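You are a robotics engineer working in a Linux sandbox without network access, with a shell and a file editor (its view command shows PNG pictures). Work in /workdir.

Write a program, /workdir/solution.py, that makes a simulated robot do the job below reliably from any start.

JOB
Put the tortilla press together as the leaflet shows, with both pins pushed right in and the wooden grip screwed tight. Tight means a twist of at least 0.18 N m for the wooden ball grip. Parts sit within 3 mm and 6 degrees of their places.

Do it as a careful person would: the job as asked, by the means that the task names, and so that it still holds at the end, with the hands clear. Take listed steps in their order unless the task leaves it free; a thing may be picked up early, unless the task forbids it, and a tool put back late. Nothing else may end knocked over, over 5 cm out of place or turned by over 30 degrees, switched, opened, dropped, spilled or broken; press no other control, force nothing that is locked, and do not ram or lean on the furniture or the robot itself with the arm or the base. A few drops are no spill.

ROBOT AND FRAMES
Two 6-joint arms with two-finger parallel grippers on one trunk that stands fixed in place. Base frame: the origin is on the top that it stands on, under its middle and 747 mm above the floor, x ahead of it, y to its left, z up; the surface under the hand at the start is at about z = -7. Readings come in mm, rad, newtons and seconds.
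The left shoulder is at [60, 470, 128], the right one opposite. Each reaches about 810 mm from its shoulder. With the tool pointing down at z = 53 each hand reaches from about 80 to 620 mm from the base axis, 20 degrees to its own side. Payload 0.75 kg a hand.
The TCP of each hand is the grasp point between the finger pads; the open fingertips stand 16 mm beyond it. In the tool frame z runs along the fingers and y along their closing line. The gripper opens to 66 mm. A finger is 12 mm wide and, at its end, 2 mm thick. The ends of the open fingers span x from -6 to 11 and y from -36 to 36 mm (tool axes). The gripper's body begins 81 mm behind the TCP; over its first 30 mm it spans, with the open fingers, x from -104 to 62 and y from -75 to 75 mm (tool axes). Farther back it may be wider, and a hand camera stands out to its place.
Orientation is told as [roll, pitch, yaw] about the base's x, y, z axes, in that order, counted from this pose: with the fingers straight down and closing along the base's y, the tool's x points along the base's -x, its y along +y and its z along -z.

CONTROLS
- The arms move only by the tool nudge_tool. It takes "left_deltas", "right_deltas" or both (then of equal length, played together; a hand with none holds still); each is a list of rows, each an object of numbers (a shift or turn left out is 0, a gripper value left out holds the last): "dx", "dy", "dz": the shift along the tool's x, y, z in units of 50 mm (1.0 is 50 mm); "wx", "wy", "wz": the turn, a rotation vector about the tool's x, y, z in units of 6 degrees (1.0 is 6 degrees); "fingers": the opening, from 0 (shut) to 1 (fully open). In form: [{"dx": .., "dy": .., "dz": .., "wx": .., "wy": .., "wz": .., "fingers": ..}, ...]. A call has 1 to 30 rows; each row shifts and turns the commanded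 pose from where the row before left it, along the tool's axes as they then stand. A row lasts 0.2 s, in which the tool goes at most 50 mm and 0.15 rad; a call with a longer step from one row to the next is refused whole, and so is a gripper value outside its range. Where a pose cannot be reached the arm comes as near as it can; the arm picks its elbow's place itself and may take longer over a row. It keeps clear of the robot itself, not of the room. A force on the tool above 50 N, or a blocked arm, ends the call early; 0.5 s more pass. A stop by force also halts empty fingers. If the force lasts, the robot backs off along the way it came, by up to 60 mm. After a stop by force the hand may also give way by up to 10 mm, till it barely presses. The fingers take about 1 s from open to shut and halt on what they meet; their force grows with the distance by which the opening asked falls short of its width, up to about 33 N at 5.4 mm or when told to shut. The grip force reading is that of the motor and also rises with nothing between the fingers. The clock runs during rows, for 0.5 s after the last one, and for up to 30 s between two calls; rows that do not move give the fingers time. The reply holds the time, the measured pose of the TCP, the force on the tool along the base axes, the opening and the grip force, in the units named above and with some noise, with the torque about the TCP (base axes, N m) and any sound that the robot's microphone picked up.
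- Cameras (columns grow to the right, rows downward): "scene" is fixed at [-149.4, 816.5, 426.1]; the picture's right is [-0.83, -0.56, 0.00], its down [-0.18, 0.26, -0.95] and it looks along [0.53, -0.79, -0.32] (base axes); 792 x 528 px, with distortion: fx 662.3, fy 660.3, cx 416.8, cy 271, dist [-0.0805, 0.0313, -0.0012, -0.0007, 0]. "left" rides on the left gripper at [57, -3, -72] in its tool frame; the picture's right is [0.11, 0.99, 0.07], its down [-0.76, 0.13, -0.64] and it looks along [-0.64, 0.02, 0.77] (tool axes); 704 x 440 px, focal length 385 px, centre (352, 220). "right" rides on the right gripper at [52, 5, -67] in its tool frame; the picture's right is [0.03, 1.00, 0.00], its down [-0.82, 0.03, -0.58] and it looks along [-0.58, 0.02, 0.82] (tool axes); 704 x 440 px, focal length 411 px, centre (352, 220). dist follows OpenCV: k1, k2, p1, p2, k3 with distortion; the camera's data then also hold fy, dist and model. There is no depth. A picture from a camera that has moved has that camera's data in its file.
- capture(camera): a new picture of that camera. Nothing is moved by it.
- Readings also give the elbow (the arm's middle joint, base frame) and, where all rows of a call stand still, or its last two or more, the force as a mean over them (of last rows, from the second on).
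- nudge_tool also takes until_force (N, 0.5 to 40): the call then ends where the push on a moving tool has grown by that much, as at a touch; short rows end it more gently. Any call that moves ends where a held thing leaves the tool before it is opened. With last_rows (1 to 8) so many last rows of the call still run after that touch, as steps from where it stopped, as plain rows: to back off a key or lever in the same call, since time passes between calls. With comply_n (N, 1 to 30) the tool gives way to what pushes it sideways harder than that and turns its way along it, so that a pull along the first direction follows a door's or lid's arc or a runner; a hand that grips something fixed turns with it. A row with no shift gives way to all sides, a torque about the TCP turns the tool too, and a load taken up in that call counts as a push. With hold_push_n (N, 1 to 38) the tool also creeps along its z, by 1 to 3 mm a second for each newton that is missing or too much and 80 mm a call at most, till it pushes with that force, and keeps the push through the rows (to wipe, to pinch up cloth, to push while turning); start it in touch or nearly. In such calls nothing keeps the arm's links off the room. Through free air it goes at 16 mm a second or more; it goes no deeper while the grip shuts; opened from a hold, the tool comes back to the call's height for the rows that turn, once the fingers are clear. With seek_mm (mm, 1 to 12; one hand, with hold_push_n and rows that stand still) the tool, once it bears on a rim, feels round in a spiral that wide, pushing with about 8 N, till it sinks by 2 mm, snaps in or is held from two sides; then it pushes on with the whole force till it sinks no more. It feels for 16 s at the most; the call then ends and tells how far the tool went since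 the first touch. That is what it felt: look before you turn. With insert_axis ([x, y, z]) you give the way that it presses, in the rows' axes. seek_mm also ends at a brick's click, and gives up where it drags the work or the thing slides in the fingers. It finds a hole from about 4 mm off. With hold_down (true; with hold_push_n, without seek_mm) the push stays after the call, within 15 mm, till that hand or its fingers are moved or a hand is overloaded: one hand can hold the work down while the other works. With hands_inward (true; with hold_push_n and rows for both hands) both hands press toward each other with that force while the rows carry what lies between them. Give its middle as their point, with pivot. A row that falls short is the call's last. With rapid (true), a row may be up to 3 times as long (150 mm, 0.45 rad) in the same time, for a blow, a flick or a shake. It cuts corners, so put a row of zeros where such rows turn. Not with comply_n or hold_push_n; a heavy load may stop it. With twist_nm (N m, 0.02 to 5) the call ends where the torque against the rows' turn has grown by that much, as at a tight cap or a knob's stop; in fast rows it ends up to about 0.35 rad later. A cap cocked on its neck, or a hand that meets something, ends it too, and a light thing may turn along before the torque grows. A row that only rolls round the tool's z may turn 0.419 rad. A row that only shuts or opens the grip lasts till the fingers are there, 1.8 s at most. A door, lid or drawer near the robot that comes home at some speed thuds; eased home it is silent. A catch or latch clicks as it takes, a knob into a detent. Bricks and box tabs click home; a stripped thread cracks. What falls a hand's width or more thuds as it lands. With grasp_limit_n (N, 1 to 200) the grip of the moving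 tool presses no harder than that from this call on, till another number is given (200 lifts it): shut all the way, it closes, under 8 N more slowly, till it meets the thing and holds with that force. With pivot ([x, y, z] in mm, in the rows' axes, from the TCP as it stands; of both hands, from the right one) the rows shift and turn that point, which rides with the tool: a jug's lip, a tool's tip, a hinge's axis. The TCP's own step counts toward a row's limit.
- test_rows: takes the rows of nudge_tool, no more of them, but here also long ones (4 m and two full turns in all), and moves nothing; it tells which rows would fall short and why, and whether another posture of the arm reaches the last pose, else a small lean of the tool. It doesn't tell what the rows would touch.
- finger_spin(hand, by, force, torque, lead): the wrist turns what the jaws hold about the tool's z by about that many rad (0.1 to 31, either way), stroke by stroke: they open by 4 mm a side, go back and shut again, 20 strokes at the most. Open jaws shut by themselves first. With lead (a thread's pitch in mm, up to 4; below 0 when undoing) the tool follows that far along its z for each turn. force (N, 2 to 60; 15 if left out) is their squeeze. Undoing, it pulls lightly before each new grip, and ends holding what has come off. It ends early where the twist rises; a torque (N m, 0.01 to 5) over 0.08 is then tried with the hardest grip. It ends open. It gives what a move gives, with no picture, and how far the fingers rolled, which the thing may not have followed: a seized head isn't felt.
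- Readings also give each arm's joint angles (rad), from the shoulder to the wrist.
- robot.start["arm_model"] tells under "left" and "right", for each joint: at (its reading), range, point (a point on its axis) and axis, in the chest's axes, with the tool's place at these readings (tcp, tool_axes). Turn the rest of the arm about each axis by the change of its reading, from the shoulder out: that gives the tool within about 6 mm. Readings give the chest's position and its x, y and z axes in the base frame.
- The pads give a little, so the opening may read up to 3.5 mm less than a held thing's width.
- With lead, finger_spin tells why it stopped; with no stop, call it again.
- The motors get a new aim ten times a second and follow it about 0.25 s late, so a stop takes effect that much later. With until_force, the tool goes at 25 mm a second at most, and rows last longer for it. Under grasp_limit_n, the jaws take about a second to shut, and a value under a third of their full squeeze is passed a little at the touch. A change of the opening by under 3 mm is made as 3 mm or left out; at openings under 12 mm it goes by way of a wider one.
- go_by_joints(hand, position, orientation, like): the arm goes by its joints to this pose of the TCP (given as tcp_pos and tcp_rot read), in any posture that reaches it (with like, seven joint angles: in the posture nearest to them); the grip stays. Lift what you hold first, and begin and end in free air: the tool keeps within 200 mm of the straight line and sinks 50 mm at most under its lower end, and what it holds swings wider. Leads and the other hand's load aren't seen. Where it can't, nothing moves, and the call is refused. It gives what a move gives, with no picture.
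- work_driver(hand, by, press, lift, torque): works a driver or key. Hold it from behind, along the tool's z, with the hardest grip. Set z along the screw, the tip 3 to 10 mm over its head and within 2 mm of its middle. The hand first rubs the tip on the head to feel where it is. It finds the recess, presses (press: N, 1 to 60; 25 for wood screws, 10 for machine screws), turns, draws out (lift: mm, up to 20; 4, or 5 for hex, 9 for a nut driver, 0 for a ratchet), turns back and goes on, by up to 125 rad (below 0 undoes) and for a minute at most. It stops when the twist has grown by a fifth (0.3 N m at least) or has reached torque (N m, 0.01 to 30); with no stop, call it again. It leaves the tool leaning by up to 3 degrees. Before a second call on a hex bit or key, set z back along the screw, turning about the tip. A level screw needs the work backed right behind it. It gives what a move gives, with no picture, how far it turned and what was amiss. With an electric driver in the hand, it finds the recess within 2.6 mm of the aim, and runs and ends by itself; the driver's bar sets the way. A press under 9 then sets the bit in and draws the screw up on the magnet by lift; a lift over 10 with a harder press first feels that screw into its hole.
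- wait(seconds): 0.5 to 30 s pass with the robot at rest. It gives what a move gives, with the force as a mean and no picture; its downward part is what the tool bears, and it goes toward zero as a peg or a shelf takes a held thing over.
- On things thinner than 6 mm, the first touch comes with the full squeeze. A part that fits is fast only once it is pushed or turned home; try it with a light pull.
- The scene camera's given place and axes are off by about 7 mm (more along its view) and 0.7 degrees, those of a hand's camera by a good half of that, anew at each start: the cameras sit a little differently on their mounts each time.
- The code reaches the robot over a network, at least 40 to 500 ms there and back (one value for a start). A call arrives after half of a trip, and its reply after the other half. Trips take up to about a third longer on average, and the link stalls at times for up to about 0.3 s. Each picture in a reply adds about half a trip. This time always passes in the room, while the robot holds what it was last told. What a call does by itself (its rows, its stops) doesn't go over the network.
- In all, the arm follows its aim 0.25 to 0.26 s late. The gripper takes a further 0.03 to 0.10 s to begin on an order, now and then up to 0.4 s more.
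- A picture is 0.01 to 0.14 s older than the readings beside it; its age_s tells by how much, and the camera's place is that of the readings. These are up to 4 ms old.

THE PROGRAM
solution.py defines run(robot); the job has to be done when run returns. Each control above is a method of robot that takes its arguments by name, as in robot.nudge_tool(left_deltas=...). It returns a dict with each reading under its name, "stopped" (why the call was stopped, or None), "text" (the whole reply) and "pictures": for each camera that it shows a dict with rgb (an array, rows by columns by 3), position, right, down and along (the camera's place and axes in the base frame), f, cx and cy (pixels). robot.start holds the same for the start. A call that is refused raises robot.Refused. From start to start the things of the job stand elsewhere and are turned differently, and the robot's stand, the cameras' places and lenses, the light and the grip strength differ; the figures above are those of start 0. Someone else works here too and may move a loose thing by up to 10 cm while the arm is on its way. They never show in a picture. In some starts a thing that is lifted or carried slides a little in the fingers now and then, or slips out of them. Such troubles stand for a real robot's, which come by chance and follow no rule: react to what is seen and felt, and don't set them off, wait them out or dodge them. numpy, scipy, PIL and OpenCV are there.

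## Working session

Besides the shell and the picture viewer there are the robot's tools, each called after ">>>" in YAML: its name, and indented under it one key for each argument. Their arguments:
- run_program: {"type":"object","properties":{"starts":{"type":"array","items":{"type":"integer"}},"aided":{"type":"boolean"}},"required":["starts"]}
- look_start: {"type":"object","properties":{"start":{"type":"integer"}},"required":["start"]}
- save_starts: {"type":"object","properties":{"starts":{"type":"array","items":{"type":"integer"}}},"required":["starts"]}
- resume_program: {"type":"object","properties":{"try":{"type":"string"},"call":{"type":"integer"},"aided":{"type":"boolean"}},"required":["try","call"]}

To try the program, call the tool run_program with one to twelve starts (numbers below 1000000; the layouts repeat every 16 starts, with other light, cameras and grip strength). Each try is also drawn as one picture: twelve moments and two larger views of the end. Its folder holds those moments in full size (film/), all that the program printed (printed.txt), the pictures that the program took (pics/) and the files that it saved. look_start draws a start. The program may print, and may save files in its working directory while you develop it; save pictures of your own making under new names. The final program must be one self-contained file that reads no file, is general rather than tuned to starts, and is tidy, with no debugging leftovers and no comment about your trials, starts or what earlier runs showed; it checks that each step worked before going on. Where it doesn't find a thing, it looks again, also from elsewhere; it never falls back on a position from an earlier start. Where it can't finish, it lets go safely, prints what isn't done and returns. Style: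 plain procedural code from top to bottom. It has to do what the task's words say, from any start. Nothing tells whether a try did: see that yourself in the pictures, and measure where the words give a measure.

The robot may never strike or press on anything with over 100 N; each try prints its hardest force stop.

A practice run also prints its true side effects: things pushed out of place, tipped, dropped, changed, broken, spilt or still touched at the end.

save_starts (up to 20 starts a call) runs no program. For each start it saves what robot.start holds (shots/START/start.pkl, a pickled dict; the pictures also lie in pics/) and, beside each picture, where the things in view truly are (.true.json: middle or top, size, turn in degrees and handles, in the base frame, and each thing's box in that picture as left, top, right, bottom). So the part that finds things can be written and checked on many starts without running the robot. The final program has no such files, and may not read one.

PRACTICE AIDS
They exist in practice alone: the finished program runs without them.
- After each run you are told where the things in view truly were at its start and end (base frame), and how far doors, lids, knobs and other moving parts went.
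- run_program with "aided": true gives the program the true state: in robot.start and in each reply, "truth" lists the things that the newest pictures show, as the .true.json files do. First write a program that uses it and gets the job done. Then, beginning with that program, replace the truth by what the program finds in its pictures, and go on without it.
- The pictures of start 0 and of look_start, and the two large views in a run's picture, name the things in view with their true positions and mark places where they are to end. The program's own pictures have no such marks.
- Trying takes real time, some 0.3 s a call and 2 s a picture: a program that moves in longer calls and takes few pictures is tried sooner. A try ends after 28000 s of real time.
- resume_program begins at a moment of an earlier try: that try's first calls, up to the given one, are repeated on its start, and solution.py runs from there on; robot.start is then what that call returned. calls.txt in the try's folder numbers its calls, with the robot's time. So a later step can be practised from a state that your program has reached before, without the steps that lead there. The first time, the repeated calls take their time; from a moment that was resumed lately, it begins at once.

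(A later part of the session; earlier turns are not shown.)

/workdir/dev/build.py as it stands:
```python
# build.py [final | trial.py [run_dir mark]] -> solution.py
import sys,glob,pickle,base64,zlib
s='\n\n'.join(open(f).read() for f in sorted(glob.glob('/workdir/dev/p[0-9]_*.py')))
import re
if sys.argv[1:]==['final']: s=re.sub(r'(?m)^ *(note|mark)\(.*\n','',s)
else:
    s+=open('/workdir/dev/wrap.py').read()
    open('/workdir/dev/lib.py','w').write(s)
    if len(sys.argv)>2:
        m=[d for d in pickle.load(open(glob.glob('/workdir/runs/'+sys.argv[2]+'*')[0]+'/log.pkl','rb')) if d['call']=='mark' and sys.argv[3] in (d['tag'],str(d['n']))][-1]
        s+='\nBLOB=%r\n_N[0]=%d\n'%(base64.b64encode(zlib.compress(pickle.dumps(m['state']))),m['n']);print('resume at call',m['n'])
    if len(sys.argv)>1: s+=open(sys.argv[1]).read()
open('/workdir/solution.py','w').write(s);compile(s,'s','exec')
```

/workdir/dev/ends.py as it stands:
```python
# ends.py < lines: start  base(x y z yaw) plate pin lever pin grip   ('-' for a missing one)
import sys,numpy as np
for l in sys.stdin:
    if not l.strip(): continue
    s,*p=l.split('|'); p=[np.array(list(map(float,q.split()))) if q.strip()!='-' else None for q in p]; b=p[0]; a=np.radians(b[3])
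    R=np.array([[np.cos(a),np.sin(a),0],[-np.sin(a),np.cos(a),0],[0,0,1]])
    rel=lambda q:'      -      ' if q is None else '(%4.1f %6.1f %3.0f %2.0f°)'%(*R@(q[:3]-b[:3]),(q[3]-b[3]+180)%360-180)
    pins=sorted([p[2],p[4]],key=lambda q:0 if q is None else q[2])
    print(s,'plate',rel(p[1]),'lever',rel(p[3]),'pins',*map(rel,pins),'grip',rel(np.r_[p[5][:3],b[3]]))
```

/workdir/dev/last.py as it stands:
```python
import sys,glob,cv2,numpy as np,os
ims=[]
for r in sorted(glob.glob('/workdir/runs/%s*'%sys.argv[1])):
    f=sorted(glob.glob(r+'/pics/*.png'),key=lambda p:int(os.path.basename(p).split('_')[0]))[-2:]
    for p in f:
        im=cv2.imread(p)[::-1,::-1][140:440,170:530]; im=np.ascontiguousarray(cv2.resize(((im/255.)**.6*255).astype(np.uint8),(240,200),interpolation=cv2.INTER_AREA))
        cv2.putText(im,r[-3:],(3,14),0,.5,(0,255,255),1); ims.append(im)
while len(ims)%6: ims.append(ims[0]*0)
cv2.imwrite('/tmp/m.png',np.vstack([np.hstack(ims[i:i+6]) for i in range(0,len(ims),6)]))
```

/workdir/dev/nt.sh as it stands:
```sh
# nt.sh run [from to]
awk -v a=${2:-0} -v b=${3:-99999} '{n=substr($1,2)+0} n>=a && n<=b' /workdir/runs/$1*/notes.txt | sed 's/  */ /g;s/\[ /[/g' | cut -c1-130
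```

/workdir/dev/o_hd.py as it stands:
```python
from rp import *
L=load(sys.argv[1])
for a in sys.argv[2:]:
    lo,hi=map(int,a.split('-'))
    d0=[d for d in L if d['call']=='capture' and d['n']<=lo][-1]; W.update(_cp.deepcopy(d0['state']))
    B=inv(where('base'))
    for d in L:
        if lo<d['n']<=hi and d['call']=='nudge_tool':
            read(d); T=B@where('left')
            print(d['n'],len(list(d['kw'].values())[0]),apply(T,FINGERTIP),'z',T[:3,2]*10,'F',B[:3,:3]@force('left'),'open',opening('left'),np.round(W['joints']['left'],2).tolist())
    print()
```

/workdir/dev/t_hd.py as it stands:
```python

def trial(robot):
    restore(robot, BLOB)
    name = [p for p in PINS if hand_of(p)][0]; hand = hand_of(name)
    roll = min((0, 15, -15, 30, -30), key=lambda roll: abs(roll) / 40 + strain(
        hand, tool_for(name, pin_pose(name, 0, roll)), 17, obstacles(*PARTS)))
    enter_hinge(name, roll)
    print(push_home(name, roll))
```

>>> resume_program:
  try: "055_start329"
  call: 169
  aided: true

```text
start 329: the program ran to its end; ended at 396 s after 59 calls; force stops 0; side effects: none; picture: runs/056_start329/film.png
truly, at the start (base frame, mm): tortilla press base middle [274.0, -59.0, 40.0], turned -93.0 degrees; press top plate middle [243.0, 132.0, 21.0], turned -118.0 degrees; hinge pin middle [341.0, -281.0, 18.0], turned -8.0 degrees; press lever middle [319.0, -216.0, 28.0], turned 103.0 degrees; hinge pin middle [391.0, -363.0, 18.0], turned 20.0 degrees; wooden ball grip middle [147.0, 276.0, 27.0], turned 23.0 degrees; window sash middle [641.0, 589.0, 574.0], turned to 0.0 degrees (shut 0.0, open 80.0)
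truly, at the end (base frame, mm): tortilla press base middle [286.0, -39.0, 40.0], turned -117.0 degrees; press top plate middle [299.0, -44.0, 41.0], turned -117.0 degrees; hinge pin middle [341.0, -284.0, 18.0], turned -8.0 degrees; press lever middle [319.0, -216.0, 28.0], turned 103.0 degrees; hinge pin middle [368.0, -92.0, 38.0], turned -117.0 degrees; wooden ball grip middle [147.0, 276.0, 27.0], turned 23.0 degrees; green drying board middle [276.0, -59.0, 12.0], turned -78.0 degrees; tortilla press leaflet middle [537.0, 8.0, 132.0], turned -78.0 degrees
truly, parts that move: window sash turns from 0 (shut) to 80 (open) degrees: 0 at the start, 0 to 0 on the way, 0 at the end
True
```

```bash
cd /workdir/dev; sh nt.sh 056; python3 o_hd2.py 056; python3 build.py t_hd.py 055_start329 302
```

```text
[190] entered [4.2 0.1 1.1]
[192] push [-40. -0. 1.] 8 [293.6 -39.2 -117.8]
[194] push [-39.7 0.3 1.2] 9 [294.6 -38.2 -116.9]
[194] hold down [-34.5 43.3 29.5] 15
[202] pressing [0.4 0.8 -1. ] [-1. -3.3 34.2]
[205] push [-37. 0.3 0.2] 8 [294.5 -38.2 -116.7]
[207] push [-31.5 0.1 0.4] 7 [294.1 -38.4 -116.7]
[209] push [-27.7 0. 0.4] 11 [294.4 -38.5 -116.8]
[211] push [-24.5 0.1 0.2] 10 [294.6 -38.2 -116.6]
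[213] push [-19.3 0.1 0.4] 10 [294.7 -37.8 -116.6]
[215] push [-13.2 0.1 0.4] 10 [294.6 -38.2 -116.8]
[217] push [-5.5 -0.1 0.2] 11 [294.7 -38.2 -116.8]
[219] push [-0.5 -0.2 -0. ] 10 [294.6 -37.7 -116.7]
[221] push [0.1 -0.2 -0.2] 18 [295. -37.9 -116.6]
[223] push [-0.2 -0.2 0.1] 19 [295.3 -37.5 -116.5]
[228] == end t=396
[228] cpu 3 s
056_start329 -37 z [2.8 4.7] q5 0.51 creep [-1.3 -0.1] [-1.5 -0.1] Fy [-2.6  1.9  0.6] []
resume at call 302
```

>>> resume_program:
  try: "055_start329"
  call: 302
  aided: true

```text
start 329: the program ran to its end; ended at 585 s after 51 calls; force stops 0; side effects: press pin1 is still touched; picture: runs/057_start329/film.png
truly, at the start (base frame, mm): tortilla press base middle [274.0, -59.0, 40.0], turned -93.0 degrees; press top plate middle [243.0, 132.0, 21.0], turned -118.0 degrees; hinge pin middle [341.0, -281.0, 18.0], turned -8.0 degrees; press lever middle [319.0, -216.0, 28.0], turned 103.0 degrees; hinge pin middle [391.0, -363.0, 18.0], turned 20.0 degrees; wooden ball grip middle [147.0, 276.0, 27.0], turned 23.0 degrees; window sash middle [641.0, 589.0, 574.0], turned to 0.0 degrees (shut 0.0, open 80.0)
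truly, at the end (base frame, mm): tortilla press base middle [293.0, -36.0, 40.0], turned -109.0 degrees; press top plate middle [294.0, -55.0, 41.0], turned -97.0 degrees; hinge pin middle [341.0, -283.0, 18.0], turned -8.0 degrees; press lever middle [319.0, -215.0, 28.0], turned 103.0 degrees; hinge pin middle [364.0, -128.0, 38.0], turned -110.0 degrees; wooden ball grip middle [147.0, 277.0, 27.0], turned 24.0 degrees; green drying board middle [276.0, -59.0, 12.0], turned -78.0 degrees; tortilla press leaflet middle [537.0, 8.0, 132.0], turned -78.0 degrees
truly, parts that move: window sash turns from 0 (shut) to 80 (open) degrees: 0 at the start, 0 to 0 on the way, 0 at the end
False
```

```bash
cd /workdir/dev; sh nt.sh 057; python3 o_hd2.py 057; python3 build.py final; python3 lint.py
```

```text
[319] entered [2.8 0.3 0.6]
[321] push [-41. 0.2 0.6] 9 [298.8 -35.2 -112.1]
[323] push [-40.2 0. 0.8] 7 [299.6 -33.7 -111.5]
[323] hold down [-34.5 43.4 29.6] 24
[331] pressing [-1.3 0.4 -0.4] [-0.3 -3. 33.6]
[334] push [-37.5 0. 0.1] 11 [299.7 -33.9 -111.3]
[336] push [-35.7 0. 0.1] 10 [299.4 -34.1 -111.3]
[338] push [-32.8 -0. 0.1] 10 [299.3 -34.2 -111.2]
[340] push [-32.7 -0. 0.1] 16 [299.4 -34.1 -111.3]
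[342] push [-32.7 0. 0.1] 19 [299.3 -34.1 -111.3]
[344] push [-32.2 -0.1 -0. ] 22 [299. -34.7 -111.1]
[346] push [-32.5 -0.1 0.1] 23 [299.6 -34.7 -110.6]
[348] push [-32. -0.4 -0.2] 19 [302.3 -35.7 -108.5]
[351] drawn [-52.5 -1.5 -3.1] [2.2 4.1 -1.5]
[353] == end t=584
[353] cpu 2 s
057_start329 -37 z [5.5 3.5] q5 0.46 creep [-0.5 -0.1] [-1.9  0.2] Fy [-2.  -2.6  0.7] ['drawn [-52.5  -1.5  -3']
unused run
1993 lines
```

```bash
cd /workdir/dev; python3 o_hd.py 057 323-331 332-353; python3 rp.py 1 057:323,332,338,346,348,351
```

```text
324 2 [-403.8 -163.   145.5] z [  0.2   0.2 -10. ] F [-0.4  3.1  1.7] open 3.8 [-0.28, -0.36, 2.12, -0.01, 1.38, -0.23]
325 20 [-40.   45.4  35.3] z [ 5.5  3.6 -7.6] F [-3.  -4.3  0.9] open 3.8 [-0.93, 0.45, 1.69, -0.71, 0.45, 1.07]
326 2 [-39.2  45.1  34.7] z [ 5.5  3.6 -7.6] F [ 0.3  0.8 -0.2] open 3.8 [-0.93, 0.45, 1.69, -0.71, 0.45, 1.07]
327 2 [-36.8  42.7  34.3] z [ 5.5  3.6 -7.6] F [ 1.3  3.8 -2.5] open 3.8 [-0.94, 0.45, 1.69, -0.71, 0.45, 1.07]
328 4 [-34.4  43.5  33.2] z [ 5.5  3.5 -7.6] F [-2.  -3.8  1.6] open 3.8 [-0.94, 0.46, 1.69, -0.72, 0.45, 1.08]
329 7 [-35.8  43.8  30.9] z [ 5.5  3.5 -7.6] F [ 1.4 -2.  15.6] open 4.1 [-0.94, 0.46, 1.69, -0.72, 0.45, 1.07]
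330 5 [-36.   43.9  30.8] z [ 5.5  3.5 -7.6] F [ 1.4 -2.6 26.5] open 4.3 [-0.94, 0.46, 1.69, -0.72, 0.46, 1.06]
331 5 [-36.3  43.8  30.7] z [ 5.5  3.5 -7.6] F [ 2.9  0.7 33.6] open 3.8 [-0.94, 0.46, 1.69, -0.72, 0.46, 1.05]

333 3 [-34.2  44.   30.5] z [ 5.5  3.4 -7.6] F [ 1.3 -0.3 34.9] open 3.8 [-0.94, 0.46, 1.69, -0.72, 0.46, 1.06]
335 2 [-34.2  44.   30.5] z [ 5.5  3.4 -7.6] F [-0.5 -1.4 35.8] open 3.8 [-0.94, 0.46, 1.69, -0.72, 0.46, 1.06]
337 2 [-34.3  44.   30.5] z [ 5.5  3.4 -7.6] F [-0.4 -1.9 35.6] open 3.8 [-0.94, 0.46, 1.69, -0.72, 0.46, 1.06]
339 2 [-34.3  44.   30.5] z [ 5.5  3.4 -7.6] F [ 0.  -1.6 35.6] open 3.8 [-0.94, 0.46, 1.69, -0.72, 0.46, 1.06]
341 2 [-34.4  44.   30.5] z [ 5.5  3.4 -7.6] F [-1.7 -2.5 38. ] open 3.8 [-0.93, 0.46, 1.69, -0.72, 0.46, 1.06]
343 2 [-34.5  44.   30.4] z [ 5.5  3.4 -7.6] F [-2.1 -2.2 39. ] open 3.8 [-0.93, 0.46, 1.69, -0.72, 0.46, 1.06]
345 2 [-34.9  43.9  30.5] z [ 5.5  3.4 -7.6] F [-3.2 -4.2 42. ] open 4.1 [-0.93, 0.46, 1.69, -0.72, 0.46, 1.06]
347 3 [-37.   45.3  30.5] z [ 5.5  3.4 -7.6] F [-5.1 -5.4 42.4] open 4.1 [-0.93, 0.46, 1.69, -0.72, 0.47, 1.06]
349 6 [-37.1  45.4  30.5] z [ 5.5  3.4 -7.6] F [-4.4 -5.5 42.4] open 4.1 [-0.93, 0.46, 1.69, -0.72, 0.47, 1.06]
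350 7 [-37.   45.3  30.5] z [ 5.5  3.4 -7.6] F [-1.5 -3.  39.7] open 3.8 [-0.93, 0.46, 1.69, -0.72, 0.47, 1.06]
352 15 [-37.   44.2  30.7] z [ 5.5  3.3 -7.7] F [-1.2 -2.2 -0. ] open 3.8 [-0.93, 0.46, 1.68, -0.71, 0.48, 1.04]
353 5 [-36.7  44.2  76. ] z [ 5.5  3.4 -7.6] F [-0.6 -0.1 -2.7] open 3.8 [-0.93, 0.39, 1.63, -0.58, 0.57, 0.9]
```

View /tmp/m.png

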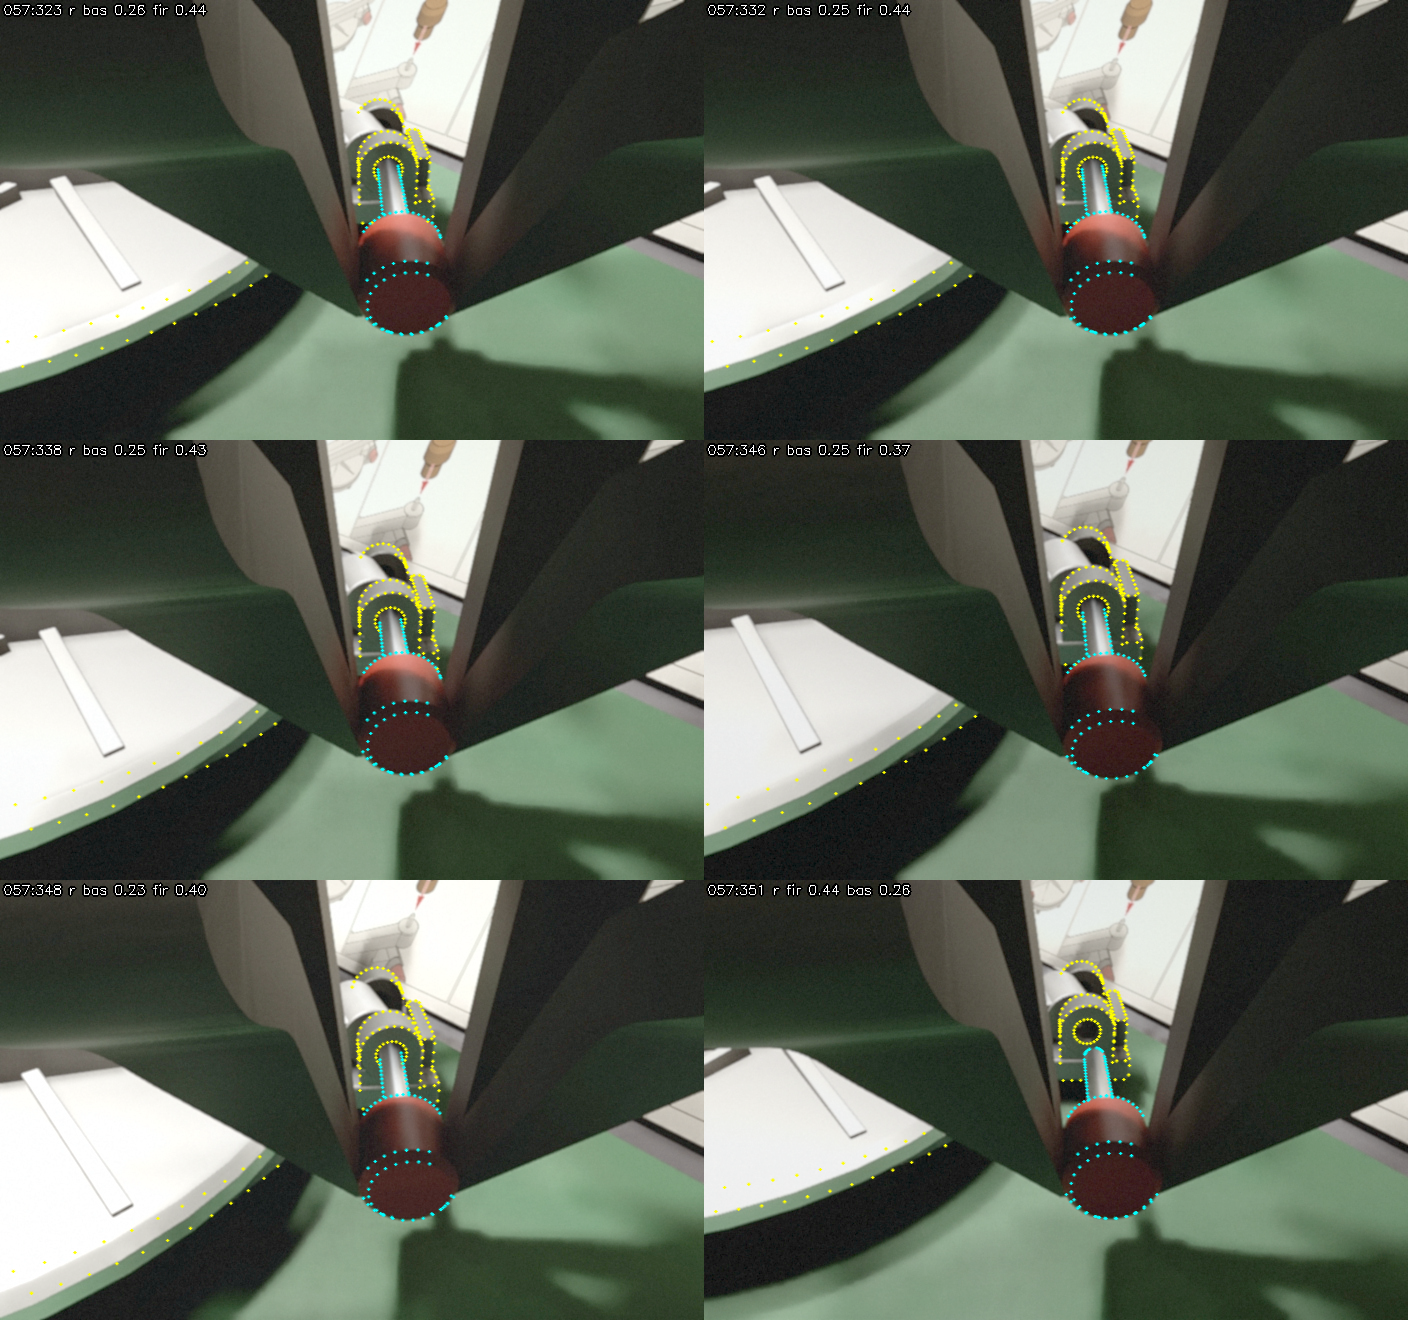

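```bash
cd /workdir/dev; python3 rp.py 0.6 057:303-307 055_start329:303-307
```

```text
(no output)
```

View /tmp/m.png

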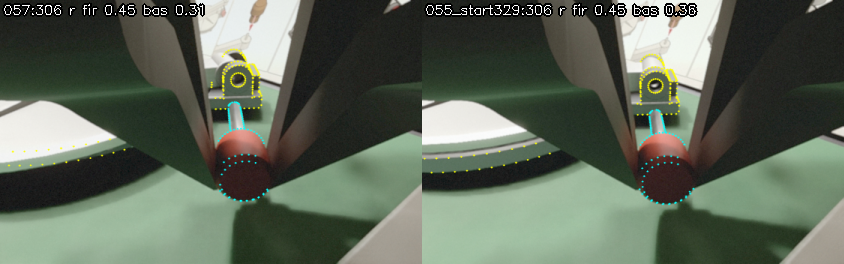

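```bash
cd /workdir/dev; python3 build.py final; python3 lint.py; diff ../final2/solution.py ../solution.py; mkdir -p ../final3; cp ../solution.py p?_*.py ../final3/
```

```text
unused run
1993 lines
989,990c989,990
< def press_on(hand, goal, *pushes):
<     """Sets the shut fingers down at goal, and bears on with each (sideways, downward) force in turn."""
---
> def touch_down(hand, goal):
>     """Sets the shut fingers down at goal."""
995,996c995,998
<     for sideways, down in pushes:
<         bear(hand, sideways - (down - force(hand)[2]) * Z)
---
> 
> 
> def press_down(hand, newtons, sideways=ZERO):
>     bear(hand, sideways - (newtons - force(hand)[2]) * Z)
1060a1063,1071
> def first_sight_of_base(shots):
>     """Looks for the base, allowing for wrists that are bent more or less than is thought."""
>     for bend, hand in product((0, -0.045, 0.045), HANDS[::-1]):
>         W["est"][hand + " joints"][4] += bend
>         if search("base", shots[hand]):
>             return
>         W["est"][hand + " joints"][4] -= bend
> 
> 
1071c1082
<     search("base", shots["right"]) or search("base", shots["left"])
---
>     first_sight_of_base(shots)
1573c1584,1586
<     press_on(hand, goal, (ZERO, 10), (ZERO, 16), (ZERO, 18))
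---
>     touch_down(hand, goal)
>     for newtons in (10, 16, 18):
>         press_down(hand, newtons)
1717c1730,1733
<     press_on(hand, goal, (3 * y, 18), (x, 30), (4 * x, newtons))
---
>     touch_down(hand, goal)
>     press_down(hand, 18, 3 * y)
>     for down, against in ((30, 1), (newtons, 4)):
>         press_down(hand, down, against * x + np.clip(force(hand) @ y + 5, 0, 6) * y)
```

>>> run_program:
  starts: [368,369,370,371,372,373,374,375,376,377,378,379]

```text
start 368: the program ran to its end; ended at 939 s after 564 calls; force stops 0; side effects: none; picture: runs/058_start368/film.png
truly, at the start (base frame, mm): tortilla press base middle [298.0, -46.0, 34.0], turned -80.0 degrees; press top plate middle [251.0, 152.0, 15.0], turned 121.0 degrees; hinge pin middle [330.0, -316.0, 17.0], turned -80.0 degrees; press lever middle [335.0, -199.0, 22.0], turned 102.0 degrees; hinge pin middle [422.0, -388.0, 11.0], turned -157.0 degrees; wooden ball grip middle [351.0, 331.0, 20.0], turned -158.0 degrees; green drying board middle [313.0, -44.0, 5.0], turned -80.0 degrees
truly, at the end (base frame, mm): tortilla press base middle [260.0, 27.0, 34.0], turned -104.0 degrees; press top plate middle [273.0, 24.0, 34.0], turned -104.0 degrees; hinge pin middle [164.0, 39.0, 56.0], turned -103.0 degrees; press lever middle [266.0, 25.0, 59.0], turned -104.0 degrees; hinge pin middle [351.0, -8.0, 31.0], turned -104.0 degrees; wooden ball grip middle [361.0, 2.0, 79.0], turned -52.0 degrees; green drying board middle [313.0, -43.0, 5.0], turned -80.0 degrees; tortilla press leaflet middle [567.0, 38.0, 125.0], turned -80.0 degrees
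The tortilla press is put together.

start 369: the program ran to its end; ended at 904 s after 561 calls; force stops 0; side effects: none; picture: runs/058_start369/film.png
truly, at the start (base frame, mm): tortilla press base middle [342.0, 61.0, 35.0], turned -89.0 degrees; press top plate middle [329.0, 295.0, 16.0], turned -134.0 degrees; hinge pin middle [371.0, -180.0, 12.0], turned -102.0 degrees; press lever middle [360.0, -86.0, 22.0], turned -88.0 degrees; hinge pin middle [476.0, -208.0, 12.0], turned -14.0 degrees; wooden ball grip middle [470.0, 315.0, 21.0], turned 127.0 degrees; green drying board middle [352.0, 77.0, 6.0], turned -88.0 degrees; tortilla press leaflet middle [622.0, 91.0, 126.0], turned -88.0 degrees
truly, at the end (base frame, mm): tortilla press base middle [312.0, 60.0, 35.0], turned -96.0 degrees; press top plate middle [326.0, 58.0, 35.0], turned -96.0 degrees; press lever middle [318.0, 58.0, 60.0], turned -97.0 degrees; hinge pin middle [408.0, 39.0, 32.0], turned -96.0 degrees; wooden ball grip middle [416.0, 46.0, 80.0], turned -50.0 degrees; green drying board middle [353.0, 78.0, 6.0], turned -87.0 degrees; tortilla press leaflet middle [622.0, 91.0, 126.0], turned -88.0 degrees
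The tortilla press is put together.

start 370: the program ran to its end; ended at 667 s after 408 calls; force stops 0; side effects: none; picture: runs/058_start370/film.png
truly, at the start (base frame, mm): tortilla press base middle [255.0, 41.0, 40.0], turned -100.0 degrees; press top plate middle [318.0, 270.0, 21.0], turned 157.0 degrees; hinge pin middle [173.0, -305.0, 17.0], turned 46.0 degrees; press lever middle [256.0, -132.0, 26.0], turned -62.0 degrees; hinge pin middle [313.0, -302.0, 17.0], turned -2.0 degrees; wooden ball grip middle [414.0, 377.0, 26.0], turned -169.0 degrees; green drying board middle [264.0, 45.0, 11.0], turned -101.0 degrees; tortilla press leaflet middle [525.0, -15.0, 131.0], turned -102.0 degrees
truly, at the end (base frame, mm): tortilla press base middle [241.0, 62.0, 40.0], turned -107.0 degrees; press top plate middle [254.0, 58.0, 41.0], turned -107.0 degrees; hinge pin middle [143.0, 80.0, 63.0], turned -106.0 degrees; press lever middle [246.0, 61.0, 66.0], turned -106.0 degrees; hinge pin middle [332.0, 22.0, 37.0], turned -108.0 degrees; wooden ball grip middle [342.0, 33.0, 86.0], turned 149.0 degrees; green drying board middle [264.0, 46.0, 11.0], turned -101.0 degrees
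The tortilla press is put together.

start 371: the program ran to its end; ended at 962 s after 629 calls; force stops 0; side effects: none; picture: runs/058_start371/film.png
truly, at the start (base frame, mm): tortilla press base middle [298.0, 19.0, 40.0], turned -122.0 degrees; press top plate middle [347.0, 230.0, 20.0], turned -166.0 degrees; hinge pin middle [232.0, -181.0, 16.0], turned 133.0 degrees; press lever middle [280.0, -108.0, 25.0], turned -123.0 degrees; hinge pin middle [335.0, -258.0, 16.0], turned -49.0 degrees; wooden ball grip middle [472.0, 235.0, 26.0], turned 23.0 degrees; green drying board middle [305.0, 46.0, 10.0], turned -103.0 degrees; tortilla press leaflet middle [579.0, -2.0, 130.0], turned -106.0 degrees
truly, at the end (base frame, mm): tortilla press base middle [262.0, 21.0, 40.0], turned -92.0 degrees; press top plate middle [277.0, 20.0, 41.0], turned -92.0 degrees; press lever middle [268.0, 22.0, 68.0], turned -92.0 degrees; hinge pin middle [159.0, 14.0, 64.0], turned -92.0 degrees; wooden ball grip middle [373.0, 18.0, 89.0], turned -131.0 degrees; green drying board middle [298.0, 55.0, 10.0], turned -101.0 degrees
The tortilla press is put together.

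start 372: the program ran to its end; ended at 940 s after 500 calls; force stops 0; side effects: none; picture: runs/058_start372/film.png
truly, at the start (base frame, mm): tortilla press base middle [314.0, 49.0, 42.0], turned -98.0 degrees; press top plate middle [385.0, 271.0, 22.0], turned -33.0 degrees; hinge pin middle [310.0, -325.0, 18.0], turned 162.0 degrees; press lever middle [328.0, -120.0, 28.0], turned 93.0 degrees; hinge pin middle [337.0, -254.0, 18.0], turned -144.0 degrees; wooden ball grip middle [425.0, 436.0, 27.0], turned -163.0 degrees; green drying board middle [320.0, 64.0, 11.0], turned -90.0 degrees; tortilla press leaflet middle [593.0, 85.0, 131.0], turned -89.0 degrees
truly, at the end (base frame, mm): tortilla press base middle [278.0, 42.0, 42.0], turned -94.0 degrees; press top plate middle [293.0, 41.0, 43.0], turned -93.0 degrees; hinge pin middle [382.0, 24.0, 39.0], turned -94.0 degrees; press lever middle [284.0, 41.0, 70.0], turned -94.0 degrees; wooden ball grip middle [389.0, 34.0, 91.0], turned -150.0 degrees; green drying board middle [320.0, 67.0, 11.0], turned -90.0 degrees; tortilla press leaflet middle [593.0, 85.0, 131.0], turned -89.0 degrees
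The tortilla press is put together.

start 373: the program ran to its end; ended at 793 s after 498 calls; force stops 0; side effects: none; picture: runs/058_start373/film.png
truly, at the start (base frame, mm): tortilla press base middle [249.0, -53.0, 37.0], turned -72.0 degrees; press top plate middle [214.0, 124.0, 19.0], turned -81.0 degrees; hinge pin middle [279.0, -338.0, 15.0], turned 5.0 degrees; press lever middle [307.0, -218.0, 25.0], turned 109.0 degrees; hinge pin middle [413.0, -384.0, 15.0], turned 49.0 degrees; wooden ball grip middle [205.0, 316.0, 24.0], turned 22.0 degrees; window sash middle [610.0, 599.0, 572.0], turned to 0.0 degrees (shut 0.0, open 80.0)
truly, at the end (base frame, mm): tortilla press base middle [204.0, 6.0, 37.0], turned -107.0 degrees; press top plate middle [217.0, 3.0, 38.0], turned -108.0 degrees; hinge pin middle [110.0, 24.0, 59.0], turned -107.0 degrees; press lever middle [209.0, 5.0, 63.0], turned -107.0 degrees; hinge pin middle [292.0, -32.0, 35.0], turned -108.0 degrees; wooden ball grip middle [302.0, -24.0, 82.0], turned -179.0 degrees; green drying board middle [256.0, -48.0, 9.0], turned -76.0 degrees
truly, parts that move: window sash turns from 0 (shut) to 80 (open) degrees: 0 at the start, 0 to 0 on the way, 0 at the end
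The tortilla press is put together.

start 374: the program ran to its end; ended at 1300 s after 613 calls; force stops 0; side effects: none; picture: runs/058_start374/film.png
truly, at the start (base frame, mm): tortilla press base middle [321.0, 100.0, 37.0], turned -77.0 degrees; press top plate middle [384.0, 275.0, 18.0], turned -81.0 degrees; hinge pin middle [311.0, -198.0, 25.0], turned 22.0 degrees; press lever middle [369.0, -94.0, 25.0], turned -100.0 degrees; hinge pin middle [429.0, -195.0, 14.0], turned -114.0 degrees; wooden ball grip middle [320.0, 429.0, 23.0], turned -123.0 degrees; green drying board middle [333.0, 80.0, 8.0], turned -89.0 degrees; tortilla press leaflet middle [600.0, 113.0, 128.0], turned -90.0 degrees
truly, at the end (base frame, mm): tortilla press base middle [290.0, 49.0, 37.0], turned -97.0 degrees; press top plate middle [304.0, 46.0, 38.0], turned -97.0 degrees; hinge pin middle [389.0, 26.0, 35.0], turned -97.0 degrees; press lever middle [295.0, 48.0, 64.0], turned -97.0 degrees; hinge pin middle [188.0, 50.0, 61.0], turned -97.0 degrees; wooden ball grip middle [397.0, 36.0, 85.0], turned 38.0 degrees; green drying board middle [334.0, 81.0, 8.0], turned -89.0 degrees; tortilla press leaflet middle [600.0, 113.0, 128.0], turned -90.0 degrees
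Setback: the first pin is no longer where it was.
Setback: the lever has slipped from the fingers.
Setback: the second pin isn't right in.
The tortilla press is put together.

start 375: the program ran to its end; ended at 937 s after 485 calls; force stops 0; side effects: none; picture: runs/058_start375/film.png
truly, at the start (base frame, mm): tortilla press base middle [314.0, -23.0, 38.0], turned -80.0 degrees; press top plate middle [271.0, 190.0, 17.0], turned -125.0 degrees; hinge pin middle [389.0, -361.0, 13.0], turned 44.0 degrees; press lever middle [407.0, -179.0, 24.0], turned 119.0 degrees; hinge pin middle [467.0, -354.0, 13.0], turned 98.0 degrees; green drying board middle [319.0, -28.0, 6.0], turned -77.0 degrees; window sash middle [660.0, 652.0, 569.0], turned to 0.0 degrees (shut 0.0, open 80.0)
truly, at the end (base frame, mm): tortilla press base middle [276.0, 20.0, 38.0], turned -114.0 degrees; press top plate middle [289.0, 14.0, 39.0], turned -114.0 degrees; hinge pin middle [175.0, 54.0, 62.0], turned -114.0 degrees; press lever middle [281.0, 19.0, 66.0], turned -115.0 degrees; hinge pin middle [367.0, -34.0, 35.0], turned -114.0 degrees; wooden ball grip middle [378.0, -26.0, 87.0], turned -4.0 degrees; green drying board middle [319.0, -28.0, 6.0], turned -77.0 degrees; tortilla press leaflet middle [578.0, 58.0, 127.0], turned -76.0 degrees
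truly, parts that move: window sash turns from 0 (shut) to 80 (open) degrees: 0 at the start, 0 to 0 on the way, 0 at the end
The tortilla press is put together.

start 376: the program ran to its end; ended at 974 s after 619 calls; force stops 0; side effects: none; picture: runs/058_start376/film.png
truly, at the start (base frame, mm): tortilla press base middle [327.0, 37.0, 34.0], turned -104.0 degrees; press top plate middle [355.0, 254.0, 15.0], turned 113.0 degrees; hinge pin middle [262.0, -189.0, 12.0], turned 39.0 degrees; press lever middle [339.0, -143.0, 22.0], turned -96.0 degrees; hinge pin middle [386.0, -318.0, 12.0], turned -153.0 degrees; wooden ball grip middle [410.0, 366.0, 21.0], turned -96.0 degrees; green drying board middle [333.0, 22.0, 6.0], turned -92.0 degrees; tortilla press leaflet middle [602.0, 110.0, 126.0], turned -91.0 degrees
truly, at the end (base frame, mm): tortilla press base middle [282.0, 36.0, 34.0], turned -96.0 degrees; press top plate middle [295.0, 34.0, 35.0], turned -96.0 degrees; hinge pin middle [186.0, 36.0, 56.0], turned -97.0 degrees; press lever middle [288.0, 35.0, 59.0], turned -96.0 degrees; hinge pin middle [375.0, 15.0, 31.0], turned -97.0 degrees; wooden ball grip middle [384.0, 25.0, 79.0], turned 64.0 degrees; green drying board middle [333.0, 23.0, 6.0], turned -92.0 degrees; tortilla press leaflet middle [602.0, 110.0, 126.0], turned -91.0 degrees
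Setback: the second pin is no longer where it was.
The tortilla press is put together.

start 377: the program ran to its end; ended at 866 s after 459 calls; force stops 0; side effects: none; picture: runs/058_start377/film.png
truly, at the start (base frame, mm): tortilla press base middle [274.0, -59.0, 40.0], turned -93.0 degrees; press top plate middle [243.0, 132.0, 21.0], turned -118.0 degrees; hinge pin middle [341.0, -282.0, 18.0], turned -8.0 degrees; press lever middle [319.0, -216.0, 28.0], turned 103.0 degrees; hinge pin middle [391.0, -363.0, 18.0], turned 20.0 degrees; wooden ball grip middle [147.0, 276.0, 27.0], turned 23.0 degrees
truly, at the end (base frame, mm): tortilla press base middle [198.0, 25.0, 40.0], turned -110.0 degrees; press top plate middle [211.0, 19.0, 41.0], turned -110.0 degrees; hinge pin middle [103.0, 48.0, 63.0], turned -111.0 degrees; press lever middle [203.0, 23.0, 66.0], turned -110.0 degrees; hinge pin middle [285.0, -20.0, 38.0], turned -110.0 degrees; wooden ball grip middle [295.0, -11.0, 86.0], turned -122.0 degrees; green drying board middle [274.0, -58.0, 12.0], turned -77.0 degrees
The tortilla press is put together.

start 378: the program ran to its end; ended at 1235 s after 753 calls; force stops 0; side effects: none; picture: runs/058_start378/film.png
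truly, at the start (base frame, mm): tortilla press base middle [338.0, 78.0, 42.0], turned -89.0 degrees; press top plate middle [343.0, 280.0, 23.0], turned -152.0 degrees; hinge pin middle [339.0, -266.0, 19.0], turned 94.0 degrees; press lever middle [358.0, -130.0, 27.0], turned -99.0 degrees; hinge pin middle [403.0, -254.0, 19.0], turned 84.0 degrees; wooden ball grip middle [443.0, 403.0, 28.0], turned -9.0 degrees; green drying board middle [345.0, 62.0, 12.0], turned -93.0 degrees; tortilla press leaflet middle [612.0, 60.0, 132.0], turned -92.0 degrees
truly, at the end (base frame, mm): tortilla press base middle [309.0, -17.0, 42.0], turned -122.0 degrees; press top plate middle [322.0, -22.0, 43.0], turned -123.0 degrees; hinge pin middle [390.0, -80.0, 39.0], turned -122.0 degrees; press lever middle [314.0, -20.0, 69.0], turned -122.0 degrees; wooden ball grip middle [402.0, -74.0, 90.0], turned -16.0 degrees; green drying board middle [346.0, 62.0, 12.0], turned -93.0 degrees
Setback: the grip is no longer where it was.
Setback: the first pin isn't right in.
Setback: the fingers have missed the lever.
The tortilla press is put together.

start 379: the program ran to its end; ended at 1102 s after 600 calls; force stops 0; side effects: none; picture: runs/058_start379/film.png
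truly, at the start (base frame, mm): tortilla press base middle [288.0, -23.0, 35.0], turned 66.0 degrees; press top plate middle [302.0, 226.0, 15.0], turned 69.0 degrees; hinge pin middle [224.0, -220.0, 11.0], turned -110.0 degrees; press lever middle [244.0, -141.0, 22.0], turned -106.0 degrees; hinge pin middle [299.0, -316.0, 11.0], turned 117.0 degrees; wooden ball grip middle [443.0, 427.0, 12.0], turned 9.0 degrees
truly, at the end (base frame, mm): tortilla press base middle [226.0, 45.0, 35.0], turned -111.0 degrees; press top plate middle [241.0, 43.0, 36.0], turned -114.0 degrees; hinge pin middle [318.0, -2.0, 33.0], turned -112.0 degrees; press lever middle [232.0, 44.0, 63.0], turned -111.0 degrees; hinge pin middle [126.0, 72.0, 59.0], turned -111.0 degrees; wooden ball grip middle [329.0, 6.0, 84.0], turned 13.0 degrees; green drying board middle [272.0, 6.0, 5.0], turned -99.0 degrees; tortilla press leaflet middle [546.0, -30.0, 125.0], turned -102.0 degrees
Setback: the plate has slipped from the fingers.
The tortilla press is put together.
```

```bash
cd /workdir/dev; python3 ends.py <<'EOF'
368|260 27 34 -104|273 24 34 -104|164 39 56 -103|266 25 59 -104|351 -8 31 -104|361 2 79
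369|312 60 35 -96|326 58 35 -96|-|318 58 60 -97|408 39 32 -96|416 46 80
370|241 62 40 -107|254 58 41 -107|143 80 63 -106|246 61 66 -106|332 22 37 -108|342 33 86
371|262 21 40 -92|277 20 41 -92|-|268 22 68 -92|159 14 64 -92|373 18 89
372|278 42 42 -94|293 41 43 -93|382 24 39 -94|284 41 70 -94|-|389 34 91
373|204 6 37 -107|217 3 38 -108|110 24 59 -107|209 5 63 -107|292 -32 35 -108|302 -24 82
374|290 49 37 -97|304 46 38 -97|389 26 35 -97|295 48 64 -97|188 50 61 -97|397 36 85
375|276 20 38 -114|289 14 39 -114|175 54 62 -114|281 19 66 -115|367 -34 35 -114|378 -26 87
376|282 36 34 -96|295 34 35 -96|186 36 56 -97|288 35 59 -96|375 15 31 -97|384 25 79
377|198 25 40 -110|211 19 41 -110|103 48 63 -111|203 23 66 -110|285 -20 38 -110|295 -11 86
378|309 -17 42 -122|322 -22 43 -123|390 -80 39 -122|314 -20 69 -122|-|402 -74 90
379|226 45 35 -111|241 43 36 -114|318 -2 33 -112|232 44 63 -111|126 72 59 -111|329 6 84
EOF
python3 last.py 058
```

```text
368 plate (-0.2   13.3   0  0°) lever ( 0.5    6.3  25  0°) pins (11.9   96.8  -3  0°) (11.6  -96.1  22  1°) grip (-0.2  104.0  45  0°)
369 plate ( 0.5   14.1   0  0°) lever ( 1.4    6.2  25 -1°) pins       -       (10.9   97.7  -3  0°) grip ( 3.1  104.9  45  0°)
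370 plate ( 0.0   13.6   1  0°) lever (-0.5    5.1  26  1°) pins (11.6   98.7  -3 -1°) (11.4  -99.0  23  1°) grip (-1.8  105.1  46  0°)
371 plate ( 0.5   15.0   1  0°) lever (-1.2    6.0  28  0°) pins       -       (10.6 -102.7  24  0°) grip (-0.9  111.0  49  0°)
372 plate (-0.0   15.0   1  1°) lever ( 0.6    6.1  28  0°) pins       -       (10.7  105.0  -3  0°) grip ( 0.2  111.3  49  0°)
373 plate (-0.9   13.3   1 -1°) lever (-0.5    5.1  26  0°) pins (10.6   95.3  -2 -1°) (10.3  -95.2  22  0°) grip ( 0.0  102.5  45  0°)
374 plate ( 1.3   14.3   1  0°) lever ( 0.4    5.1  27  0°) pins (10.8  101.1  -2  0°) (11.4 -101.4  24  0°) grip (-0.1  107.8  48  0°)
375 plate ( 0.2   14.3   1  0°) lever (-1.1    5.0  28 -1°) pins (12.3  105.1  -3  0°) (10.0 -106.1  24  0°) grip ( 0.5  111.9  49  0°)
376 plate ( 0.6   13.1   1  0°) lever ( 0.4    6.1  25  0°) pins (11.2   94.7  -3 -1°) (10.0  -95.5  22 -1°) grip ( 0.3  102.6  45  0°)
377 plate ( 1.2   14.3   1  0°) lever ( 0.2    5.4  26  0°) pins (12.5   97.1  -2  0°) (10.9  -97.1  23 -1°) grip ( 0.7  103.5  46  0°)
378 plate (-2.6   13.7   1 -1°) lever (-0.1    5.8  27  0°) pins       -       (10.5  102.1  -3  0°) grip (-0.9  109.1  48  0°)
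379 plate (-3.5   14.7   1 -3°) lever (-1.2    6.0  28  0°) pins (10.9  102.7  -2 -1°) (10.6 -103.0  24  0°) grip (-0.5  110.1  49  0°)
```

View /tmp/m.png

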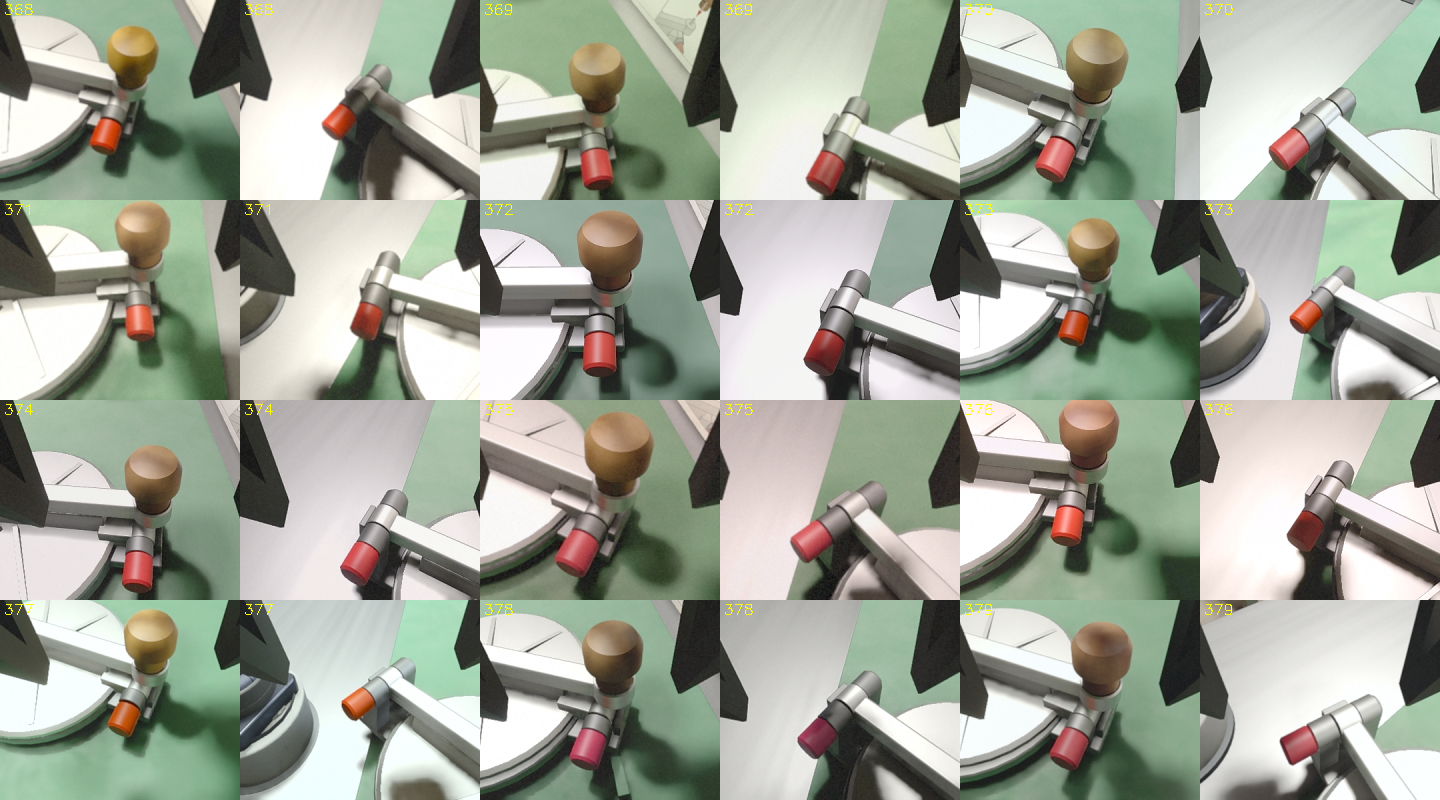

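```bash
cd /workdir/dev; tail -62 ../runs/058_start379/calls.txt | awk '{printf "%s:%s:%s ",$1,$2,substr($4,1,1)}'; echo; ls ../runs/058_start379/pics/*.png | sed 's/.*\///' | sort -n | tail -16 | tr '\n' ' '; echo; cat $(ls ../runs/058_start379/pics/*.json | tail -1); echo; tail -100 ../runs/058_start378/calls.txt | awk '{printf "%s:%s:%s ",$1,$2,substr($4,1,1)}'; echo; ls ../runs/058_start378/pics/*.png | sed 's/.*\///' | sort -n | tail -20 | tr '\n' ' '
```

```text
539:988.1:n 540:989.2:n 541:990.1:n 542:991.1:n 543:992.1:n 544:994.6:n 545:1002.0:n 546:1003.4:n 547:1006.8:n 548:1007.0:c 549:1008.5:n 550:1009.5:n 551:1010.6:n 552:1011.8:n 553:1012.8:n 554:1015.2:n 555:1021.3:n 556:1022.5:n 557:1023.5:n 558:1024.5:n 559:1025.4:n 560:1026.4:n 561:1027.5:n 562:1028.5:n 563:1030.1:n 564:1032.7:n 565:1033.0:c 566:1035.0:n 567:1039.0:n 568:1043.3:n 569:1043.5:c 570:1047.3:n 571:1047.5:c 572:1052.6:n 573:1052.9:c 574:1054.7:n 575:1056.5:n 576:1057.9:n 577:1059.1:n 578:1060.3:n 579:1061.9:n 580:1063.2:n 581:1064.4:n 582:1065.5:n 583:1066.9:n 584:1068.2:n 585:1069.4:n 586:1070.4:n 587:1071.4:n 588:1072.6:n 589:1074.1:n 590:1075.9:n 591:1081.5:n 592:1083.1:n 593:1083.3:c 594:1087.1:n 595:1087.3:c 596:1092.5:n 597:1092.7:c 598:1095.2:n 599:1095.5:c 600:1101.2:n 
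533_right.png 534_left.png 540_right.png 556_right.png 568_right.png 574_right.png 585_right.png 597_right.png 614_right.png 619_right.png 621_right.png 623_right.png 643_right.png 645_right.png 647_right.png 649_right.png 
{"position": [169.3, 8.9, 223.1], "right": [-0.7716, -0.636, -0.0069], "down": [-0.4589, 0.5491, 0.6986], "along": [-0.4404, 0.5422, -0.7155], "f": 397.8, "cx": 352.0, "cy": 220.0, "age_s": 0.04}
654:1080.5:n 655:1082.6:n 656:1084.4:n 657:1085.6:n 658:1087.1:n 659:1088.2:n 660:1089.8:n 661:1091.2:n 662:1092.4:n 663:1094.6:n 664:1096.0:n 665:1097.2:n 666:1098.3:n 667:1099.5:n 668:1100.7:n 669:1101.9:n 670:1103.1:n 671:1104.0:n 672:1106.5:n 673:1107.9:n 674:1109.6:n 675:1110.4:n 676:1112.0:n 677:1113.6:n 678:1116.8:n 679:1118.2:n 680:1118.2:c 681:1121.7:n 682:1121.8:c 683:1127.1:n 684:1127.2:c 685:1130.8:n 686:1130.8:c 687:1134.5:n 688:1138.7:n 689:1140.5:n 690:1140.6:c 691:1144.1:n 692:1144.1:c 693:1149.8:n 694:1153.6:n 695:1153.7:c 696:1157.2:n 697:1157.2:c 698:1160.0:n 699:1161.4:n 700:1161.5:c 701:1163.0:n 702:1164.6:n 703:1166.0:n 704:1167.2:n 705:1168.4:n 706:1169.8:n 707:1169.8:c 708:1171.2:n 709:1171.3:c 710:1172.5:n 711:1172.5:c 712:1173.7:n 713:1174.9:n 714:1176.4:n 715:1178.0:n 716:1179.8:n 717:1181.0:n 718:1182.4:n 719:1182.4:c 720:1184.0:n 721:1184.1:c 722:1187.6:n 723:1187.7:c 724:1192.5:n 725:1192.6:c 726:1194.2:n 727:1195.8:n 728:1196.8:n 729:1197.9:n 730:1198.9:n 731:1199.9:n 732:1200.9:n 733:1201.8:n 734:1203.0:n 735:1204.2:n 736:1206.0:n 737:1207.0:n 738:1207.7:n 739:1208.5:n 740:1209.3:n 741:1210.1:n 742:1211.4:n 743:1213.1:n 744:1218.5:n 745:1219.9:n 746:1220.0:c 747:1223.5:n 748:1223.7:c 749:1228.4:n 750:1228.5:c 751:1230.7:n 752:1230.7:c 753:1235.3:n 
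731_right.png 733_right.png 735_right.png 737_right.png 741_left.png 743_left.png 747_right.png 749_right.png 752_right.png 759_right.png 761_right.png 763_right.png 771_right.png 773_right.png 775_right.png 777_right.png 799_right.png 801_right.png 803_right.png 805_right.png 
```

>>> save_starts:
  starts: [378,379]

```text
shots/378: start.pkl, pics/000_scene.true.json, pics/000_right.true.json, pics/000_left.true.json
shots/379: start.pkl, pics/000_scene.true.json, pics/000_right.true.json, pics/000_left.true.json
```

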